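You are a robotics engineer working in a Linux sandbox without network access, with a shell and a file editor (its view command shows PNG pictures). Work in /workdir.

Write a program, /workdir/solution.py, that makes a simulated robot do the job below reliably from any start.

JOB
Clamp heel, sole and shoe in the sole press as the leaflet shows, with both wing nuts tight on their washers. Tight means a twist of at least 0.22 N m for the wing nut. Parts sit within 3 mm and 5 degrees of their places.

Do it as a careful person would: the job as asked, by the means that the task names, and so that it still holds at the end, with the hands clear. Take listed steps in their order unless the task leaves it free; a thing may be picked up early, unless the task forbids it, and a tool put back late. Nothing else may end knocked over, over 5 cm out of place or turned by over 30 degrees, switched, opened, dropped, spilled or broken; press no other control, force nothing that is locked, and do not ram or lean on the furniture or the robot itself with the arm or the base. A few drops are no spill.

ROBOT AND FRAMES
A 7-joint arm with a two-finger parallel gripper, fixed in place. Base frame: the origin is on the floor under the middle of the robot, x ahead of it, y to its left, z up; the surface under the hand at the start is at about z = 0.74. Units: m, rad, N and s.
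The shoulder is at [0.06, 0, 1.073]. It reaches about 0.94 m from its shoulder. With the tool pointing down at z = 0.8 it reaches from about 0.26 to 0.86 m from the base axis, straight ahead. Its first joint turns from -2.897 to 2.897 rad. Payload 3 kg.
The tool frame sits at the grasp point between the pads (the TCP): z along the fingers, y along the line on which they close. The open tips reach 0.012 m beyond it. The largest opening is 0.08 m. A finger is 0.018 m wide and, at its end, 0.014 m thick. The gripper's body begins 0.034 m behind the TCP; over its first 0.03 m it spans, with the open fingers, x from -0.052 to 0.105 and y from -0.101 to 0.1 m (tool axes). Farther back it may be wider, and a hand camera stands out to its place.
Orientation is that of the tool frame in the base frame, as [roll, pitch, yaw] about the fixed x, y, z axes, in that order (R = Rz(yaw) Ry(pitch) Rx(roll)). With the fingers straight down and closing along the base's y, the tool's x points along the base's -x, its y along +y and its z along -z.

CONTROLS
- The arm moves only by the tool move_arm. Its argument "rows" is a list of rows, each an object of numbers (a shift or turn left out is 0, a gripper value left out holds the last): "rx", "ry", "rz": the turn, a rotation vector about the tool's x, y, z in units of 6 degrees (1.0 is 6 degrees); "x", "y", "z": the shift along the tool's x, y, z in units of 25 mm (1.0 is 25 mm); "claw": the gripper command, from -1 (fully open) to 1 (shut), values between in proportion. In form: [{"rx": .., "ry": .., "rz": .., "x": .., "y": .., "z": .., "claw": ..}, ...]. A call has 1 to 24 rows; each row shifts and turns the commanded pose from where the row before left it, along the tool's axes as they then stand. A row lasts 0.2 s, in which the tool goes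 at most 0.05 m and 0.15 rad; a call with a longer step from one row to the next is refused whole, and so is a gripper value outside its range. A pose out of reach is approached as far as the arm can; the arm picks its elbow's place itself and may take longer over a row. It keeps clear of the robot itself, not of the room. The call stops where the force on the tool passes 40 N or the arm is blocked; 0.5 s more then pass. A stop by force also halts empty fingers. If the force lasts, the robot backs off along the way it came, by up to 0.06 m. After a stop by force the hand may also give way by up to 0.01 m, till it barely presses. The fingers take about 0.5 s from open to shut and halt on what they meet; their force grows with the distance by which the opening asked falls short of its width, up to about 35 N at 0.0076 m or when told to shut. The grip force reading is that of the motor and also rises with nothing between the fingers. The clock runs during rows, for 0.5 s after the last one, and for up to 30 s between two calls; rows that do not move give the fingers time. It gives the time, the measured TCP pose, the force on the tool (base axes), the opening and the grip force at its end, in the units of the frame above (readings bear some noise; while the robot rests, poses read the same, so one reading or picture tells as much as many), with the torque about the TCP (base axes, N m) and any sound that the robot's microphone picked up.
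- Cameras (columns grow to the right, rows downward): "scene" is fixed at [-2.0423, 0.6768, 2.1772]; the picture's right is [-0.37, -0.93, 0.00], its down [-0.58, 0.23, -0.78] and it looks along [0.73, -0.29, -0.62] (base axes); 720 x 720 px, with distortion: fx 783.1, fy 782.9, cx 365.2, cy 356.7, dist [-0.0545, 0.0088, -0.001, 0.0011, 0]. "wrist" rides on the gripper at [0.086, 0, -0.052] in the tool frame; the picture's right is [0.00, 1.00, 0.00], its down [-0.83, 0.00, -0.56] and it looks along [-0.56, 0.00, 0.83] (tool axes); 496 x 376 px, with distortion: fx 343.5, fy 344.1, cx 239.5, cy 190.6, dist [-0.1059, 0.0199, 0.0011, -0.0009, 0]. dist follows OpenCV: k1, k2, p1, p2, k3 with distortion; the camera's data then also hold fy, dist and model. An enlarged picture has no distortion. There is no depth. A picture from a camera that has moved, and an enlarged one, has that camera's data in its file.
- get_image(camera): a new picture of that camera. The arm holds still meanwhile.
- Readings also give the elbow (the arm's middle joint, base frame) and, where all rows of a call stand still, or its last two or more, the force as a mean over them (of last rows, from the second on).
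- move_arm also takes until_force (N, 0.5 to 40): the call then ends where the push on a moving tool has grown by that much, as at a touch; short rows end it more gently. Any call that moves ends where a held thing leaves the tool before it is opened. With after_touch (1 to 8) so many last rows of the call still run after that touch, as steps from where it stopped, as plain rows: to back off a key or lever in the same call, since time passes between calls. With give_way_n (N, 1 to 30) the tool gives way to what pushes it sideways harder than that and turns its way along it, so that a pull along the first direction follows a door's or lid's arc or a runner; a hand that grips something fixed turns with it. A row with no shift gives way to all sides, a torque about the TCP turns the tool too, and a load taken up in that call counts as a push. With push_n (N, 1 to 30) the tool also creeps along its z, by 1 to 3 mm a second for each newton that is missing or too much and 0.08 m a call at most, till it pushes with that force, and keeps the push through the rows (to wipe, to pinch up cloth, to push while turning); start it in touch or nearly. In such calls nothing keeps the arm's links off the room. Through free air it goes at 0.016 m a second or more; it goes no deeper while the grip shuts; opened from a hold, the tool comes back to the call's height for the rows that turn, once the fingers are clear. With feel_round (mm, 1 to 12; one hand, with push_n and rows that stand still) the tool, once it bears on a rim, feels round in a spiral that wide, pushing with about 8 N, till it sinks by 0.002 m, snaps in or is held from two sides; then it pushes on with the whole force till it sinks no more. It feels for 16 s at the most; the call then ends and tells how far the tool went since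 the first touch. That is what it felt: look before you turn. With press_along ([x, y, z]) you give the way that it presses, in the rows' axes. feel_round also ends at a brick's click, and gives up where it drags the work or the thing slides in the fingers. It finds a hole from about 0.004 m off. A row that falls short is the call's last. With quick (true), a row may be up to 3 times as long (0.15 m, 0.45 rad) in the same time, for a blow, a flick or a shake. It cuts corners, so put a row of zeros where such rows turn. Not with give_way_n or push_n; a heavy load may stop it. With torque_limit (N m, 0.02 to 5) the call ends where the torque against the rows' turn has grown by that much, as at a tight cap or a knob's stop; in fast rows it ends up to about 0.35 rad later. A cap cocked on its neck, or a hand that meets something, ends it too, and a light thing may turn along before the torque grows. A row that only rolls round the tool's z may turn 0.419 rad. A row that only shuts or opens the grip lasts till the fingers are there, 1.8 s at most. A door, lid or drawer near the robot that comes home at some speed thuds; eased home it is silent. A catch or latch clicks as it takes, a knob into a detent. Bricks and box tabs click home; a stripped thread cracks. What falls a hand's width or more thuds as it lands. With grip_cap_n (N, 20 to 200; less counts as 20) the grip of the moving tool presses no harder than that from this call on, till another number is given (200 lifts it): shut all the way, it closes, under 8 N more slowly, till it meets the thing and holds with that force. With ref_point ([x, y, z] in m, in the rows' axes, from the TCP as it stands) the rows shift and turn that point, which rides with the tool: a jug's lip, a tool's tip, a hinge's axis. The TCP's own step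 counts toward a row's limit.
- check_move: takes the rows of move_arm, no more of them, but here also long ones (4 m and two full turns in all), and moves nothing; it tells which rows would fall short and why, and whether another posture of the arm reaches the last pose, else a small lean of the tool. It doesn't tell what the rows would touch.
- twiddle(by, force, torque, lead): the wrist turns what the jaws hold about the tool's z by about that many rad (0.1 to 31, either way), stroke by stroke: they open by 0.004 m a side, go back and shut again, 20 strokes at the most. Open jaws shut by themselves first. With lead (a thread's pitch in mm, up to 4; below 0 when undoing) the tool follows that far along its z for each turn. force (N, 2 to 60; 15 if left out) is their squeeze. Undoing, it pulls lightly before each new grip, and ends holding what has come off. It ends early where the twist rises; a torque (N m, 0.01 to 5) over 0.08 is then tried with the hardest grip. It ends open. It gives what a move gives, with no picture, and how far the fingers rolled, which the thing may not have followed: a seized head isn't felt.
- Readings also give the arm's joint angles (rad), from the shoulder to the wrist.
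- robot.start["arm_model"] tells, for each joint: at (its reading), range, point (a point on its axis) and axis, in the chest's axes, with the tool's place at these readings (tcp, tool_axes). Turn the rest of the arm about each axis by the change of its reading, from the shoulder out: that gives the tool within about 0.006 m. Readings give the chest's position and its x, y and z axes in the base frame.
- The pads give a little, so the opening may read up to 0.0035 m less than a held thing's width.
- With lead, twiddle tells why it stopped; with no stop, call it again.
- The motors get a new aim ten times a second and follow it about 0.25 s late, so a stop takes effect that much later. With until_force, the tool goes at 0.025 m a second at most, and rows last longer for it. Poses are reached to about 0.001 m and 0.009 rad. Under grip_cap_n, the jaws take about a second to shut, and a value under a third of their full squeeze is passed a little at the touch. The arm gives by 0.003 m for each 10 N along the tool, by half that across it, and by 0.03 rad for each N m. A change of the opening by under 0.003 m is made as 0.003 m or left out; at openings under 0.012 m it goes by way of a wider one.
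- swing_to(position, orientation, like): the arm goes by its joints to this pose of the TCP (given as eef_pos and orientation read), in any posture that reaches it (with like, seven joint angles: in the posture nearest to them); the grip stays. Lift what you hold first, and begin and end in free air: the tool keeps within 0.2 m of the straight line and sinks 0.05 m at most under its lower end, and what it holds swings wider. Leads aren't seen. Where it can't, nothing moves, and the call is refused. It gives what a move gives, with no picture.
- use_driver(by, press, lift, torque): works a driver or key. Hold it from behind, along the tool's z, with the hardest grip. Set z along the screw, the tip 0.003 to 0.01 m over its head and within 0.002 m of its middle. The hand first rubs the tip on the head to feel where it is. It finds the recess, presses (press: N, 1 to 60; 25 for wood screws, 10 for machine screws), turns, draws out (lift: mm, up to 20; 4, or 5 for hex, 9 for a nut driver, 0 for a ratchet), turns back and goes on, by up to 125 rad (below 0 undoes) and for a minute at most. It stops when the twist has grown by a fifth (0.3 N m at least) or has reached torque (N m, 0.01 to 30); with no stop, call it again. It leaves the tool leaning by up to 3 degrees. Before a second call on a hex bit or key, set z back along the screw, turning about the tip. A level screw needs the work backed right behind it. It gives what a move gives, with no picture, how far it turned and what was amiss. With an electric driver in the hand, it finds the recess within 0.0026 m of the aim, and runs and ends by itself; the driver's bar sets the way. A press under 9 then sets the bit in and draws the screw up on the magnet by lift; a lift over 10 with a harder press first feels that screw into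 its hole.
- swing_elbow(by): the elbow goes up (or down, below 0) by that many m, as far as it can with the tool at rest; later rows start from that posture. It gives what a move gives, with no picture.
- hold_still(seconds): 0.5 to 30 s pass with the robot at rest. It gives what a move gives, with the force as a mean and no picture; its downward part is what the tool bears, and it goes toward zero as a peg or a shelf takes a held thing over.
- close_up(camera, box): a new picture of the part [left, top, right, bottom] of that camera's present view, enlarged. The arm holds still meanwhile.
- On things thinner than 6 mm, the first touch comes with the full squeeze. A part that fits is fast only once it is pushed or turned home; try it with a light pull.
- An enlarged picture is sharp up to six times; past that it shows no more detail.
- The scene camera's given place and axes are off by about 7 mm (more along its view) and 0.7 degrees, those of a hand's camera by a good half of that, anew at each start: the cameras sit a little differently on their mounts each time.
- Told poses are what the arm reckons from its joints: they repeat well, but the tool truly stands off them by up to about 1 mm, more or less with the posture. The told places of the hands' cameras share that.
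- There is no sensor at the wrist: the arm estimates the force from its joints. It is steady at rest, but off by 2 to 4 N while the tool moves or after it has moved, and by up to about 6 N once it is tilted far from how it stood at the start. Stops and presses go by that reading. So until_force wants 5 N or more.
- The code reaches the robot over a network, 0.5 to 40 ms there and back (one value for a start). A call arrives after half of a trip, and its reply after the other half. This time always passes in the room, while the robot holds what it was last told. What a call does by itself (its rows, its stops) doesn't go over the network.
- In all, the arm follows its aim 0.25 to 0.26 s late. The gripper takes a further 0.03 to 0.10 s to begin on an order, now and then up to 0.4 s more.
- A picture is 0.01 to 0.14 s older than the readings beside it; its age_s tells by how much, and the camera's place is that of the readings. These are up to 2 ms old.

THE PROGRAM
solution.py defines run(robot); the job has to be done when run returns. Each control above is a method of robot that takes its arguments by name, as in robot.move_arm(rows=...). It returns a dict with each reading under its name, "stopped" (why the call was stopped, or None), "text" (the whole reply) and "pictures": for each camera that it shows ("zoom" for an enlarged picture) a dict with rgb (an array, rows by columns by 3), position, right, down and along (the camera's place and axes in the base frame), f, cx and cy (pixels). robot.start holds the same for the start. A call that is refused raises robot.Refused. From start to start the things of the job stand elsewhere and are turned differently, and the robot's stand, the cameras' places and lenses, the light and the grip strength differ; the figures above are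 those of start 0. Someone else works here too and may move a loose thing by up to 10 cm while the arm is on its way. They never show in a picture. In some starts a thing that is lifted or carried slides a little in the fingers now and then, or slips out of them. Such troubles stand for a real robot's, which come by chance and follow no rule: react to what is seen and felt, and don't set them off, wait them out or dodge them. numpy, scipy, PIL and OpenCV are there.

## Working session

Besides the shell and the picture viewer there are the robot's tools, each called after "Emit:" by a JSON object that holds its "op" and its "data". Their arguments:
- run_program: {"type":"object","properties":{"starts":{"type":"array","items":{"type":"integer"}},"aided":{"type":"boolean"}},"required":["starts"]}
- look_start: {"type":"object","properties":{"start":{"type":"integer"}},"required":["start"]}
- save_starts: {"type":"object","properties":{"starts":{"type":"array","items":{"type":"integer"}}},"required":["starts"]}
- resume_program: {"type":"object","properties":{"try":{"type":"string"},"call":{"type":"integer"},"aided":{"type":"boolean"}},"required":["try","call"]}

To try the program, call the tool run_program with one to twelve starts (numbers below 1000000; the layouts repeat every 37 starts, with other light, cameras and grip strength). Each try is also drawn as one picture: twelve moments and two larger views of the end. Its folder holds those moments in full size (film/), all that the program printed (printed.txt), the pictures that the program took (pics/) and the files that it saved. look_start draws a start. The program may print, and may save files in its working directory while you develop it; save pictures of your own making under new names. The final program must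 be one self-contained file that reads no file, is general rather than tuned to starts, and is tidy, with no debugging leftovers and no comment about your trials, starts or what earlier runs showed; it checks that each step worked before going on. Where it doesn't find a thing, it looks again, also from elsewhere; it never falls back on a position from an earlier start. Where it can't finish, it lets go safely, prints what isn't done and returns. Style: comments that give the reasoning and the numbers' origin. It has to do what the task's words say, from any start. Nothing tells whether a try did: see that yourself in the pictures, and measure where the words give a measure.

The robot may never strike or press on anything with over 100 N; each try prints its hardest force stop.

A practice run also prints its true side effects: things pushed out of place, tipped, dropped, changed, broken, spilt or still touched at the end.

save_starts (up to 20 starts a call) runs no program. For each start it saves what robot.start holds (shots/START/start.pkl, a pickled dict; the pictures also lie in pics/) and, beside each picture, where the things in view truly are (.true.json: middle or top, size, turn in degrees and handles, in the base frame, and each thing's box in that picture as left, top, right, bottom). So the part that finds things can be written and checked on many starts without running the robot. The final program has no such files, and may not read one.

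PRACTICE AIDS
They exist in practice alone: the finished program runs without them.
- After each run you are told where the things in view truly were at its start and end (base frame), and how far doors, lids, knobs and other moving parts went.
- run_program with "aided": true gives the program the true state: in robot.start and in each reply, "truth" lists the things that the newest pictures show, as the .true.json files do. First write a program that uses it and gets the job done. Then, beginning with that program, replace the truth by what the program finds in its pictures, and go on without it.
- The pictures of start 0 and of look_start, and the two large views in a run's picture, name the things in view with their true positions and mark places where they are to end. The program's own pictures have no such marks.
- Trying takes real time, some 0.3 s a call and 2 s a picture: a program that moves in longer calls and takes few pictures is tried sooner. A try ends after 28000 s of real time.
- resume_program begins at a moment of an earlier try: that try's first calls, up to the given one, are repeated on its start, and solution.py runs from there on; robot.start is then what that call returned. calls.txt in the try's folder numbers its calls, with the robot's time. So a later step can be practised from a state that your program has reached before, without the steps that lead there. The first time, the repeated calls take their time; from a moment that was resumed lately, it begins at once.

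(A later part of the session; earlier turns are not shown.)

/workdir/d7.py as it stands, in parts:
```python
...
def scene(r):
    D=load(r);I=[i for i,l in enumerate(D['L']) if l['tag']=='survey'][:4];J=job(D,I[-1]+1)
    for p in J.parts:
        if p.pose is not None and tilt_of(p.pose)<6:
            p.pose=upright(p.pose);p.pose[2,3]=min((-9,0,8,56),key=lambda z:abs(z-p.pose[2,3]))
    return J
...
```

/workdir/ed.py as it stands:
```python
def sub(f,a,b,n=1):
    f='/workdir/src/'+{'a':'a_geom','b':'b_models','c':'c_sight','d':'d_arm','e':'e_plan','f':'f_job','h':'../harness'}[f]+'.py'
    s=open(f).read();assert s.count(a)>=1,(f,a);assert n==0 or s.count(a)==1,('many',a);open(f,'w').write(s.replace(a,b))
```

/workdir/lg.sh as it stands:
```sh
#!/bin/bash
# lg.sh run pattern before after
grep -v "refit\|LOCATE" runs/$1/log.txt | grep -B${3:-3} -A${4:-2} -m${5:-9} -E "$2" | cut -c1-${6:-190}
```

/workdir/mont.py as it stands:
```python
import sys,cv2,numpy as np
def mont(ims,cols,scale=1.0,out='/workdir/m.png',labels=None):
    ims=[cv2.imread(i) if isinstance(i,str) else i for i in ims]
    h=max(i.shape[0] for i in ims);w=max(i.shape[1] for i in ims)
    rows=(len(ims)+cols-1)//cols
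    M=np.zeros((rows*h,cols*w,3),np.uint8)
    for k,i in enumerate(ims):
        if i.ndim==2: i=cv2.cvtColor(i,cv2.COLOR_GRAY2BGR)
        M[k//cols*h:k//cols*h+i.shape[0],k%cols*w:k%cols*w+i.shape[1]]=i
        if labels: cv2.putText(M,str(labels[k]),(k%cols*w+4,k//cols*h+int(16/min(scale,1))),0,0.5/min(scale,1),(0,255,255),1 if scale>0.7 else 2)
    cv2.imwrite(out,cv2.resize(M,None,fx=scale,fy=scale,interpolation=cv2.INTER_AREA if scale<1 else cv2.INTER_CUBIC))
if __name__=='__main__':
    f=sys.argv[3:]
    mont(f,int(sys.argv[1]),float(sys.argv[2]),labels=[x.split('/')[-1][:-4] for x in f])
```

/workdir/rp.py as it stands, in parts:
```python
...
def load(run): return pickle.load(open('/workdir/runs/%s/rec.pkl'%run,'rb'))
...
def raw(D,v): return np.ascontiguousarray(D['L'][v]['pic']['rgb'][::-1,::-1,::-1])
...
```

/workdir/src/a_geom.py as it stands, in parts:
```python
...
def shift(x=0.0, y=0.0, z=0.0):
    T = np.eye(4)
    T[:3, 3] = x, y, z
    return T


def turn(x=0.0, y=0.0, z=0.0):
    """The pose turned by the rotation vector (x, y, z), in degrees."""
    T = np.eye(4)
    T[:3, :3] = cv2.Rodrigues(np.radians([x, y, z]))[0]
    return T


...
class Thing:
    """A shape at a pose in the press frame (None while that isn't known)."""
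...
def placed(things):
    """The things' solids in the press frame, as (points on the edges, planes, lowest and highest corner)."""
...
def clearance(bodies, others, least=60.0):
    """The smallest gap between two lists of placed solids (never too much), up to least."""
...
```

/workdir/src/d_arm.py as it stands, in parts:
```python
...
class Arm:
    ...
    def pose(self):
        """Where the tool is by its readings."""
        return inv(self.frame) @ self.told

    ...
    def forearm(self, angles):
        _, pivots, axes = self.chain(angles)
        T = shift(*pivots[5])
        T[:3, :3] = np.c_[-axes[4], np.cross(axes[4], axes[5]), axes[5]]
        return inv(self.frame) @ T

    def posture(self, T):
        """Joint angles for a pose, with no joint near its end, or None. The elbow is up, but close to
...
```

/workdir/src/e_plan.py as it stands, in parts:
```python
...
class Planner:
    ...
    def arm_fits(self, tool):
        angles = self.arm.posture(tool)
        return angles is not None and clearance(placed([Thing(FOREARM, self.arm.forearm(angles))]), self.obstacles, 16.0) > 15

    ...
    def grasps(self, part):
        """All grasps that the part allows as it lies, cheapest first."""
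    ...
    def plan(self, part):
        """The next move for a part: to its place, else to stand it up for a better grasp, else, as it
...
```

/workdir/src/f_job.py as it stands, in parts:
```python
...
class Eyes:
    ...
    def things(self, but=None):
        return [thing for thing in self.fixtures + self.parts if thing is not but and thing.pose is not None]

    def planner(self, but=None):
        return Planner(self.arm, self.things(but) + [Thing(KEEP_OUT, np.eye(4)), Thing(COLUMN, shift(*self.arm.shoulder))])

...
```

```bash
cd /workdir && cat tab.py | head -30; python tab.py 2>&1 | cut -c1-260 | head -40
```

```text
import json,pickle,numpy as np
def load(s):
    t=json.load(open(f'shots/{s}/pics/000_scene.true.json'))['things']
    t2=json.load(open(f'shots/{s}/pics/000_wrist.true.json'))['things']
    for x in t2:
        if not any(y['centre']==x['centre'] for y in t): t.append(x)
    so=[x for x in t if x['name']=='leather sole'][0]
    yaw=so['yaw']-90
    a=np.radians(yaw);R=np.array([[np.cos(a),np.sin(a)],[-np.sin(a),np.cos(a)]])
    c=np.array(so['centre'][:2])+R.T@[0.3655,0]
    return t,c,yaw,R
if __name__=='__main__':
  for s in range(37):
    t,c,yaw,R=load(s)
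    r=R@-c
    o=f'{s:2d} y{yaw:.0f} R({r[0]*1000:.0f},{r[1]*1000:.0f})'
    for nm,sh in (('heel block','H'),('small patent shoe','S'),('press bar','B'),('wing nut','N')):
      for x in t:
        if x['name']!=nm: continue
        p=R@(np.array(x['centre'][:2])-c)*1000
        y=(x['yaw']-yaw+180)%360-180
        if sh=='S' and abs(p[0]+250)<2 and abs(p[1])<2: continue
        if sh=='B' and abs(p[0])<2.5 and abs(p[1]+110)<2.5: o+=' B:home';continue
        if sh=='H' and abs(p[0]-260)<2.5 and abs(p[1]-70)<2.5: o+=' H:home';continue
        o+=f" {sh}({p[0]:.0f},{p[1]:.0f},z{x['centre'][2]*1000-700:.0f},y{y:.0f}"+(f",t{x['tilt']}" if x['tilt'] else '')+')'
    print(o)
 0 y-45 R(-10,-482) H(250,122,z61,y-93,t8) B(14,-100,z65,y0,t90) N(240,-25,z60,y-6) N(389,59,z60,y118)
 1 y-90 R(-11,-482) H:home B(-25,-140,z85,y-170,t2) N(184,-171,z55,y94,t42) N(332,-48,z60,y-15)
 2 y-45 R(-60,-532) H:home B:home N(252,-33,z60,y-177) N(285,143,z60,y46)
 3 y-45 R(141,-682) H:home B:home N(261,-174,z51,y6) N(437,46,z48,y103,t90)
 4 y-45 R(-110,-532) H(255,124,z61,y-13,t8) B(22,-132,z65,y55,t90) N(432,61,z53,y129,t9) N(335,-148,z60,y104)
 5 y-45 R(-10,-631) H(251,143,z57,y38) B(-19,-130,z65,y-5,t90) N(260,-18,z60,y179) N(329,-153,z60,y-160)
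 6 y-45 R(-10,-582) H(224,127,z61,y-109,t7) B:home N(113,-159,z60,y30) N(361,135,z60,y90)
 7 y-45 R(-10,-682) H(247,72,z65,y157) B(149,-93,z88,y2,t4) N(-12,-181,z48,y11,t90) N(344,153,z60,y171)
 8 y-45 R(-10,-582) H(262,133,z57,y125) B(28,-93,z69,y-159,t12) N(251,-156,z60,y-126) N(417,-101,z60,y164)
 9 y-45 R(-110,-532) H(243,146,z57,y-142) B:home N(291,-173,z54,y80,t38) N(347,-125,z60,y-162)
10 y-90 R(-11,-582) H(226,91,z63,y-4,t11) B(-27,-119,z65,y152,t90) N(226,-173,z53,y53,t11) N(412,-31,z60,y-150)
11 y-45 R(40,-482) H(261,106,z63,y-63,t10) B(15,-88,z65,y-176,t90) N(436,-71,z53,y-14,t9) N(296,25,z60,y-10)
12 y-45 R(-10,-532) H:home B(6,-69,z69,y0,t12) N(249,-159,z60,y-112) N(302,187,z47,y176,t118)
13 y-45 R(40,-632) H(248,136,z57,y-114) B(-31,-76,z65,y-17,t90) N(223,-93,z60,y118) N(377,188,z47,y-1,t118)
14 y-45 R(-160,-632) H:home B(-23,-98,z65,y-38,t90) N(226,-128,z60,y135) N(275,130,z60,y-156)
15 y-45 R(-10,-582) H(256,139,z57,y91) B:home N(94,-171,z51,y168) N(389,-105,z60,y85)
16 y-90 R(39,-632) H(245,68,z65,y-9) B:home N(378,-171,z51,y31) N(384,-61,z60,y-6)
17 y-45 R(-60,-583) H(231,87,z64,y148,t10) S(-230,-62,z84,y-86) B:home N(233,-30,z60,y-88) N(412,-136,z60,y-40)
18 y-45 R(-160,-582) H(257,120,z61,y92,t8) S(-264,23,z84,y92) B:home N(151,-172,z51,y-144) N(411,-103,z60,y48)
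19 y-90 R(-111,-532) H(233,107,z62,y103,t10) B:home N(234,-0,z60,y-64) N(285,-100,z60,y-179)
20 y-45 R(-160,-582) H(255,114,z62,y56,t7) B(9,-106,z65,y35,t90) N(431,-5,z53,y-37,t17)
21 y-45 R(-110,-532) H(259,110,z62,y-162,t10) B:home N(328,-173,z51,y176) N(335,-124,z60,y-156)
22 y-45 R(-59,-582) H(247,148,z57,y175) B(31,-70,z70,y-5,t12) N(434,30,z51,y71) N(277,-32,z60,y-124)
23 y-45 R(-60,-632) H(248,135,z57,y144) S(-238,52,z84,y90) B:home N(243,-152,z60,y107) N(394,-37,z60,y123)
24 y-45 R(-60,-632) H(228,81,z64,y-151,t10) B(7,-64,z65,y-173,t90) N(237,-95,z60,y-162) N(379,-81,z60,y-30)
25 y-45 R(40,-582) H(252,100,z64,y30,t10) S(-238,1,z84,y-85) B:home N(261,-23,z60,y12) N(323,-49,z60,y113)
26 y-45 R(-10,-482) H(244,130,z57,y86) B(135,-122,z65,y-179,t90) N(262,4,z60,y8) N(398,-74,z60,y47)
27 y-45 R(-10,-482) H:home B(18,-83,z65,y174,t90) N(246,-135,z60,y-133) N(325,134,z60,y127)
28 y-45 R(-110,-632) H:home B:home N(253,-54,z60,y-59) N(379,-91,z60,y-118)
29 y-45 R(-60,-632) H:home S(-267,6,z84,y-86) B(-17,-114,z65,y26,t90) N(265,-45,z60,y30) N(357,154,z60,y72)
30 y-45 R(-10,-532) H(250,102,z63,y-25,t12) B(114,-88,z65,y169,t90) N(452,-110,z47,y86,t118) N(354,111,z60,y-164)
31 y-45 R(40,-582) H:home B:home N(431,-25,z53,y-139,t16) N(316,-95,z60,y14)
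32 y-45 R(-60,-682) H:home B(-32,-56,z69,y0,t12) N(243,-45,z60,y95) N(401,-58,z60,y115)
33 y-45 R(-60,-532) H(267,146,z57,y163) B(-3,-99,z65,y0,t90) N(224,-47,z60,y145) N(392,-19,z60,y-96)
34 y-45 R(-60,-632) H(232,139,z57,y-136) B:home N(239,-159,z60,y90) N(275,35,z60,y11)
35 y-45 R(-60,-632) H(228,76,z63,y-53,t12) S(-241,-66,z84,y-84) B:home N(229,-148,z60,y-91) N(371,-67,z60,y102)
36 y-45 R(-10,-532) H(245,148,z57,y-74) B:home N(245,-151,z60,y-172) N(269,-93,z60,y73)
```

```bash
cd /workdir && export OMP_NUM_THREADS=1 OPENBLAS_NUM_THREADS=1 && cat > e1.py <<'EOF'
from ed import sub
sub('e','''    def arm_fits(self, tool):
        angles = self.arm.posture(tool)
        return angles is not None and clearance(placed([Thing(FOREARM, self.arm.forearm(angles))]), self.obstacles, 16.0) > 15
''','''    def arm_room(self, tool):
        """The room round the forearm; none if the pose is out of reach."""
        angles = self.arm.posture(tool)
        return 0 if angles is None else clearance(placed([Thing(FOREARM, self.arm.forearm(angles))]), self.obstacles, 30.0)
''')
sub('e','''        if not self.arm_fits(tool) or not self''','''        arm_room = self.arm_room(tool)
        if arm_room < 4 or not self''')
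sub('e','''20 / room + 0.05''','''20 / room + (120 / arm_room - 4) + 0.05''')
EOF
python e1.py; cat > t7.py <<'EOF'
from d7 import *
J=scene('018_start7');J.fixtures[2].pose=shift(91,222,-9)
for p in J.parts[:7]: p.pose=p.goal
p=J.parts[7];P=J.planner(p)
for gi in (0,1):
  g=p.grips[gi]
  for side in (0,180):
    for pitch in range(-40,41,10):
        T=p.pose@g.frame@turn(z=side)@turn(y=pitch)@DOWN@shift(z=-g.ahead);a=J.arm.posture(T)
        if a is not None: F=J.arm.forearm(a);print(gi,side,pitch,round(P.arm_room(T)),F[:3,3],F[:3,2].round(2),F[:3,0],a,[round(clearance(placed([Thing(FOREARM,F)]),placed([t]))) for t in J.things(p)])
print(len(P.grasps(p)));print(P.plan(p)[0])
EOF
python t7.py; ./lg.sh 018_start12 "blocked" 2 2 3 230
```

```text
1 0 20 -4 [295.32 -52.89 184.85] [-0.9   0.42  0.1 ] [-0.31 -0.8   0.52] [ 0.39  1.35  0.03  0.77  0.08  0.69 -3.43] [10, 60, 60, 60, 60, 60, 15, 14, 60, -4]
1 0 30 -3 [283.29 -75.82 157.31] [-0.86  0.47  0.19] [-0.25 -0.72  0.65] [ 0.36  1.26  0.08  1.02  0.15  0.36 -3.53] [7, 60, 60, 60, 60, 60, 1, 0, 60, -3]
1 0 40 -4 [278.6  -97.17 124.92] [-0.86  0.44  0.25] [-0.15 -0.69  0.71] [ 0.24  1.27  0.25  1.13  0.02  0.09 -3.55] [11, 50, 60, 60, 60, 60, -4, 8, 60, 8]
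1 180 -40 -11 [267.9  -90.68 128.64] [-0.78  0.53  0.33] [-0.16 -0.69  0.71] [ 0.3   1.26  0.2   1.13  0.22  0.1  -0.55] [1, 51, 60, 60, 60, 60, -11, -6, 60, -3]
1 180 -30 -4 [283.03 -75.5  157.41] [-0.86  0.47  0.19] [-0.25 -0.72  0.65] [ 0.36  1.26  0.08  1.02  0.15  0.36 -0.39] [6, 60, 60, 60, 60, 60, 1, 0, 60, -4]
1 180 -20 -4 [295.02 -52.52 184.92] [-0.9   0.42  0.1 ] [-0.31 -0.8   0.52] [ 0.39  1.35  0.03  0.76  0.08  0.69 -0.29] [10, 60, 60, 60, 60, 60, 15, 13, 60, -4]
1
66.25559997148952
#301 540s v78 inspect wing nut at the heel True 0.87 (302.4 117.1 3.7 y176.2 t118.4) truth-[-0.4 -0.  -0.1] y176 t118
#301 540s v78 pick w42 c21 tw18 ln22 tips
   #306 STOP stopped in row 9: the arm was blocked (forearm on something outside); the commanded pose is now the measured o
Trying again: the fingers met something at the wing nut at the heel.
#316 594s v83 survey [[-87, 1], [-1, 0], [-1, 0], [0, 1], [150, 0], [-149, 0], [151, 0], [302, 127]]
#323 609s v86 inspect wing nut at the heel True 0.87 (302.3 116.9 3.7 y-3.7 t118.4) truth-[-0.3  0.1 -0.1] y176 t118
#323 609s v86 pick w42 c21 tw18 ln22 tips
   #328 STOP stopped in row 8: the arm was blocked (forearm on something outside); the commanded pose is now the measured o
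Trying again: the fingers met something at the wing nut at the heel.
#338 662s v91 survey [[-87, 1], [-1, 0], [-1, 0], [0, 1], [150, 0], [-149, 0], [151, 0], [305, 125]]
#345 677s v94 inspect wing nut at the heel True 0.87 (302.3 117.0 3.7 y176.3 t118.3) truth-[-0.3  0.  -0.1] y176 t118
#345 677s v94 pick w42 c21 tw18 ln22 tips
   #351 STOP stopped in row 2: the arm was blocked (forearm on something outside); the commanded pose is now the measured o
Trying again: the fingers met something at the wing nut at the heel.
#361 732s v99 survey [[-87, 1], [-1, 0], [-1, 0], [0, 1], [150, 0], [-149, 0], [151, 0], [303, 128]]
```

```bash
cd /workdir && grep -v "LOCATE" runs/018_start3/log.txt | grep -n -A22 "inspect bar" | head -48 | cut -c1-200; for r in runs/018_start{1,24,28,30,7,12}; do grep -A4 "put (0.0 0.0 114" $r/log.txt | grep -E "load|down" | cut -c1-170; done
```

```text
37:#169 324s v54 inspect bar True 0.88 (-0.2 -170.1 56.0 y0.0 t0.0) truth-[ 0.   0.2 -0.7] y-0 t0
38-#169 324s v54 pick w32 c4 tw72 ln0 
39-#181 343s v55   picked [ 0.  0. -0.] [   4.2 -170.6  104.8] h179.9 F[-0.9 -1.2 -2.5] M-0.09 o32.0 q3 -0.5
40-#181 343s v55 put (0.0 0.0 114.8 y0.0 t0.0) ln0
41-#183 346s v56   load [-0.  -0.1  0.1] [ 0.  -0.  -0.1] truth-[ 1.2  0.1 -0.2] y-0 t0
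42-#183 346s v56   refit (-0.0 0.0 0.0 y-0.0 t0.0)
43-#188 354s v56   down (0.3 0.3 113.9 y0.3 t0.1) [  5.3   0.3 126.1] h-179.8 F[-2.1  0.3  1.9] M0.00 o31.8 q3 -0.4
44-#199 371s v59   refit (0.0 -0.1 0.1 y-0.0 t0.0)
45:#199 371s v59 inspect bar True 0.89 (0.7 0.7 114.2 y-179.7 t0.0) truth-[ 0.2 -0.1  0. ] y-0 t0
46-#199 371s v59 pick w32 c4 tw75 ln0 
47-#211 392s v60   picked [ 0. -0.  0.] [ -4.3   0.4 163.1] h-179.6 F[-0.3 -0.1 -3.1] M-0.02 o31.8 q3 0.2
48-#211 392s v60 put (0.0 0.0 114.8 y0.0 t0.0) ln0
49-#214 399s v61   load [-0.  -0.1  0. ] [-0.  -0.  -0.1] truth-[0.1 0.2 0.2] y180 t0
50-#214 399s v61   refit (-0.0 0.0 0.0 y0.0 t0.0)
51-   #220 STOP stopped in row 4: it sank and bears again, or is held from two sides; the commanded pose is now the measured o
52-   #221 STOP stopped in row 4: it sank and bears again, or is held from two sides; the commanded pose is now the measured o
53-#221 419s v61   down (2.2 -1.1 143.8 y1.9 t0.8) [  7.3  -0.7 155.6] h1.9 F[-2.6 -2.2 -1.1] M-0.56 o32.0 q3 -0.3
54-Trying again: the bar did not go down.
55-   #222 FORCE [13.6, 3.7, -15.5]
56-   #223 FORCE [13.8, -9.8, 3.1]
57-   #224 FORCE [21.8, -10.9, 0.6]
58-#224 427s v61   travel failed (5.3 -1.0 0.0 y1.9 t0.7) [  1.    1.7 146.1] h178.2 F[ 21.8 -10.9   0.6] M-3.05 o50.5 q3 0.2 [0.855, 0.757, 0.244, 1.422, -0.209, 0.997, -1.176]
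59-#234 444s v65 survey [[-87, 0], [0, 0], [0, 1], [-5, -5], [341, -50], [-143, 13], [437, -14], None]
60-#240 462s v68   refit (-0.3 0.3 0.0 y0.0 t0.0)
61:#240 462s v68 inspect bar True 0.89 (-3.6 -6.8 82.4 y-40.6 t8.6) truth-[ 0.7 -0.3 -0.3] y-41 t9
62-#240 462s v68 pick w32 c10 tw35 ln19 
63-#253 483s v69   picked [-0.1 -0.1 -0.1] [  6.6 -17.9 136.2] h139.8 F[-2.5 14.2 -1.4] M-0.33 o31.6 q3 0.2
64-#253 483s v69 put (0.0 0.0 114.8 y0.0 t0.0) ln10
65-   #255 FORCE [17.9, -6.2, -0.8]
66-#255 487s v69   travel failed (4.9 -0.3 -1.6 y1.2 t0.8) [ 11.7   0.3 178.3] h178.8 F[17.9 -6.2 -0.8] M-2.59 o49.6 q3 0.3 [0.789, 0.674, 0.262, 1.501, -0.005, 0.942, -1.342]
67-#255 487s v69   down (5.3 0.5 160.5 y-1.3 t0.7) [ 11.7   0.3 178.3] h178.8 F[17.9 -6.2 -0.8] M-2.59 o49.6 q3 0.3
68-Trying again: the hand was stopped on its way.
69-#266 506s v73 survey [[-87, 0], [0, 0], [0, 1], [75, -58], [342, -51], [-177, 74], [437, -15], [261, -234]]
70:#272 524s v76 inspect bar False 0.40 (7.6 -19.9 53.4 y141.6 t103.1) truth-[ 13.4  21.7 -32.2] y-37 t8
71:#278 535s v79 inspect bar False 0.00 None truly [([11.0, -10.0, 25.0], -37, 8)]
72-#286 549s v83 survey [[-87, 0], [0, 0], [0, 1], [-666, -155], [341, 9], [341, -51], [436, -15], None]
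73:#291 570s v85 inspect bar False 0.31 None truly [([11.0, -10.0, 25.0], -37, 8)]
74-#299 586s v89 survey [[-87, 0], [0, 0], [0, 1], None, [341, 9], [341, -51], [436, -15], None]
75-#307 608s v93 survey [[-87, 0], [0, 0], [0, 1], None, [-174, 189], None, [437, -14], [261, -234]]
76-#315 626s v97 survey [[-87, 0], [0, 0], [0, 1], [-6, -23], [-167, 41], [-173, 189], [437, -15], [261, -235]]
77:#321 645s v100 inspect bar False 0.00 None truly [([11.0, -10.0, 25.0], -37, 8)]
78-#321 645s v100 NOT DONE the bar was not found
#201 368s v54   load [-0.2  0.1  0.1] [-0.  -0.   0.1] truth-[-0.9  0.1  0.1] y0 t1
#206 376s v54   down (0.1 -0.0 114.9 y-0.3 t0.3) [  5.4  -0.1 127.3] h-0.2 F[-0.1 -0.2  0.2] M-0.03 o31.9 q3 -0.8
#243 454s v63   load [-0.  -0.   0.2] [ 0. -0.  0.] truth-[-0.3  0.2 -0. ] y-0 t1
#248 463s v63   down (-0.0 -0.2 114.5 y-0.3 t0.2) [  5.   -0.2 127. ] h179.7 F[ 2.  -0.9  0. ] M0.05 o31.9 q3 -0.3
#173 305s v45   load [ 0. -0. -0.] [-0.  0. -0.] truth-[-0.7 -0.3  0.2] y0 t0
#178 313s v45   down (-1.2 0.0 114.2 y-0.0 t0.3) [  3.8  -0.  127.3] h180.0 F[ 0.  -0.5  1.1] M0.16 o31.8 q3 -0.2
#212 389s v54   load [-0.   0.1  0.1] [-0.  -0.   0.1] truth-[-0.2  0.4 -0. ] y0 t0
#217 397s v54   down (0.3 -0.1 114.2 y0.2 t0.2) [  5.3   0.1 126.4] h-179.7 F[ 1.4 -2.3  1.3] M0.17 o31.8 q3 -0.6
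#148 273s v41   load [-0.  -0.1  0. ] [ 0.   0.  -0.2] truth-[-0.5 -0.1 -0.2] y0 t1
#153 281s v41   down (0.7 0.6 114.9 y-0.1 t0.3) [  5.7   0.5 127.2] h179.7 F[ 0.2 -1.   0. ] M-0.01 o31.8 q3 0.2
#172 303s v45   load [-0.   0.   0.1] [-0. -0.  0.] truth-[-0.2 -0.3 -0.2] y-0 t0
#177 311s v45   down (1.1 0.4 114.1 y-0.1 t0.3) [  6.1   0.5 126.2] h179.9 F[2.  0.2 1.8] M0.03 o31.9 q3 0.1
```

```bash
cd /workdir && ls runs/018_start3/film; grep -E "^ *(21[5-9]|22[0-6]|25[3-6])\b" runs/018_start3/calls.txt | cut -c1-200; cat > t7.py <<'EOF'
from rp import *
D=load('018_start3');I=[61,66,67,68,69,74]
mont([raw(D,i) for i in I],3,0.6,labels=I)
EOF
python t7.py
```

```text
00_0s.png
01_25s.png
02_51s.png
03_89s.png
04_116s.png
05_150s.png
06_216s.png
07_268s.png
08_334s.png
09_419s.png
10_524s.png
11_647s.png
215 400.2 s move_arm
216 401.1 s move_arm
217 402.0 s move_arm
218 402.9 s move_arm
219 404.6 s move_arm
220 412.0 s move_arm
221 418.7 s move_arm
222 424.1 s move_arm
223 425.4 s move_arm
224 427.0 s move_arm
225 429.6 s move_arm
226 431.1 s move_arm
253 482.6 s move_arm
254 485.6 s move_arm
255 486.9 s move_arm
256 489.7 s move_arm
```

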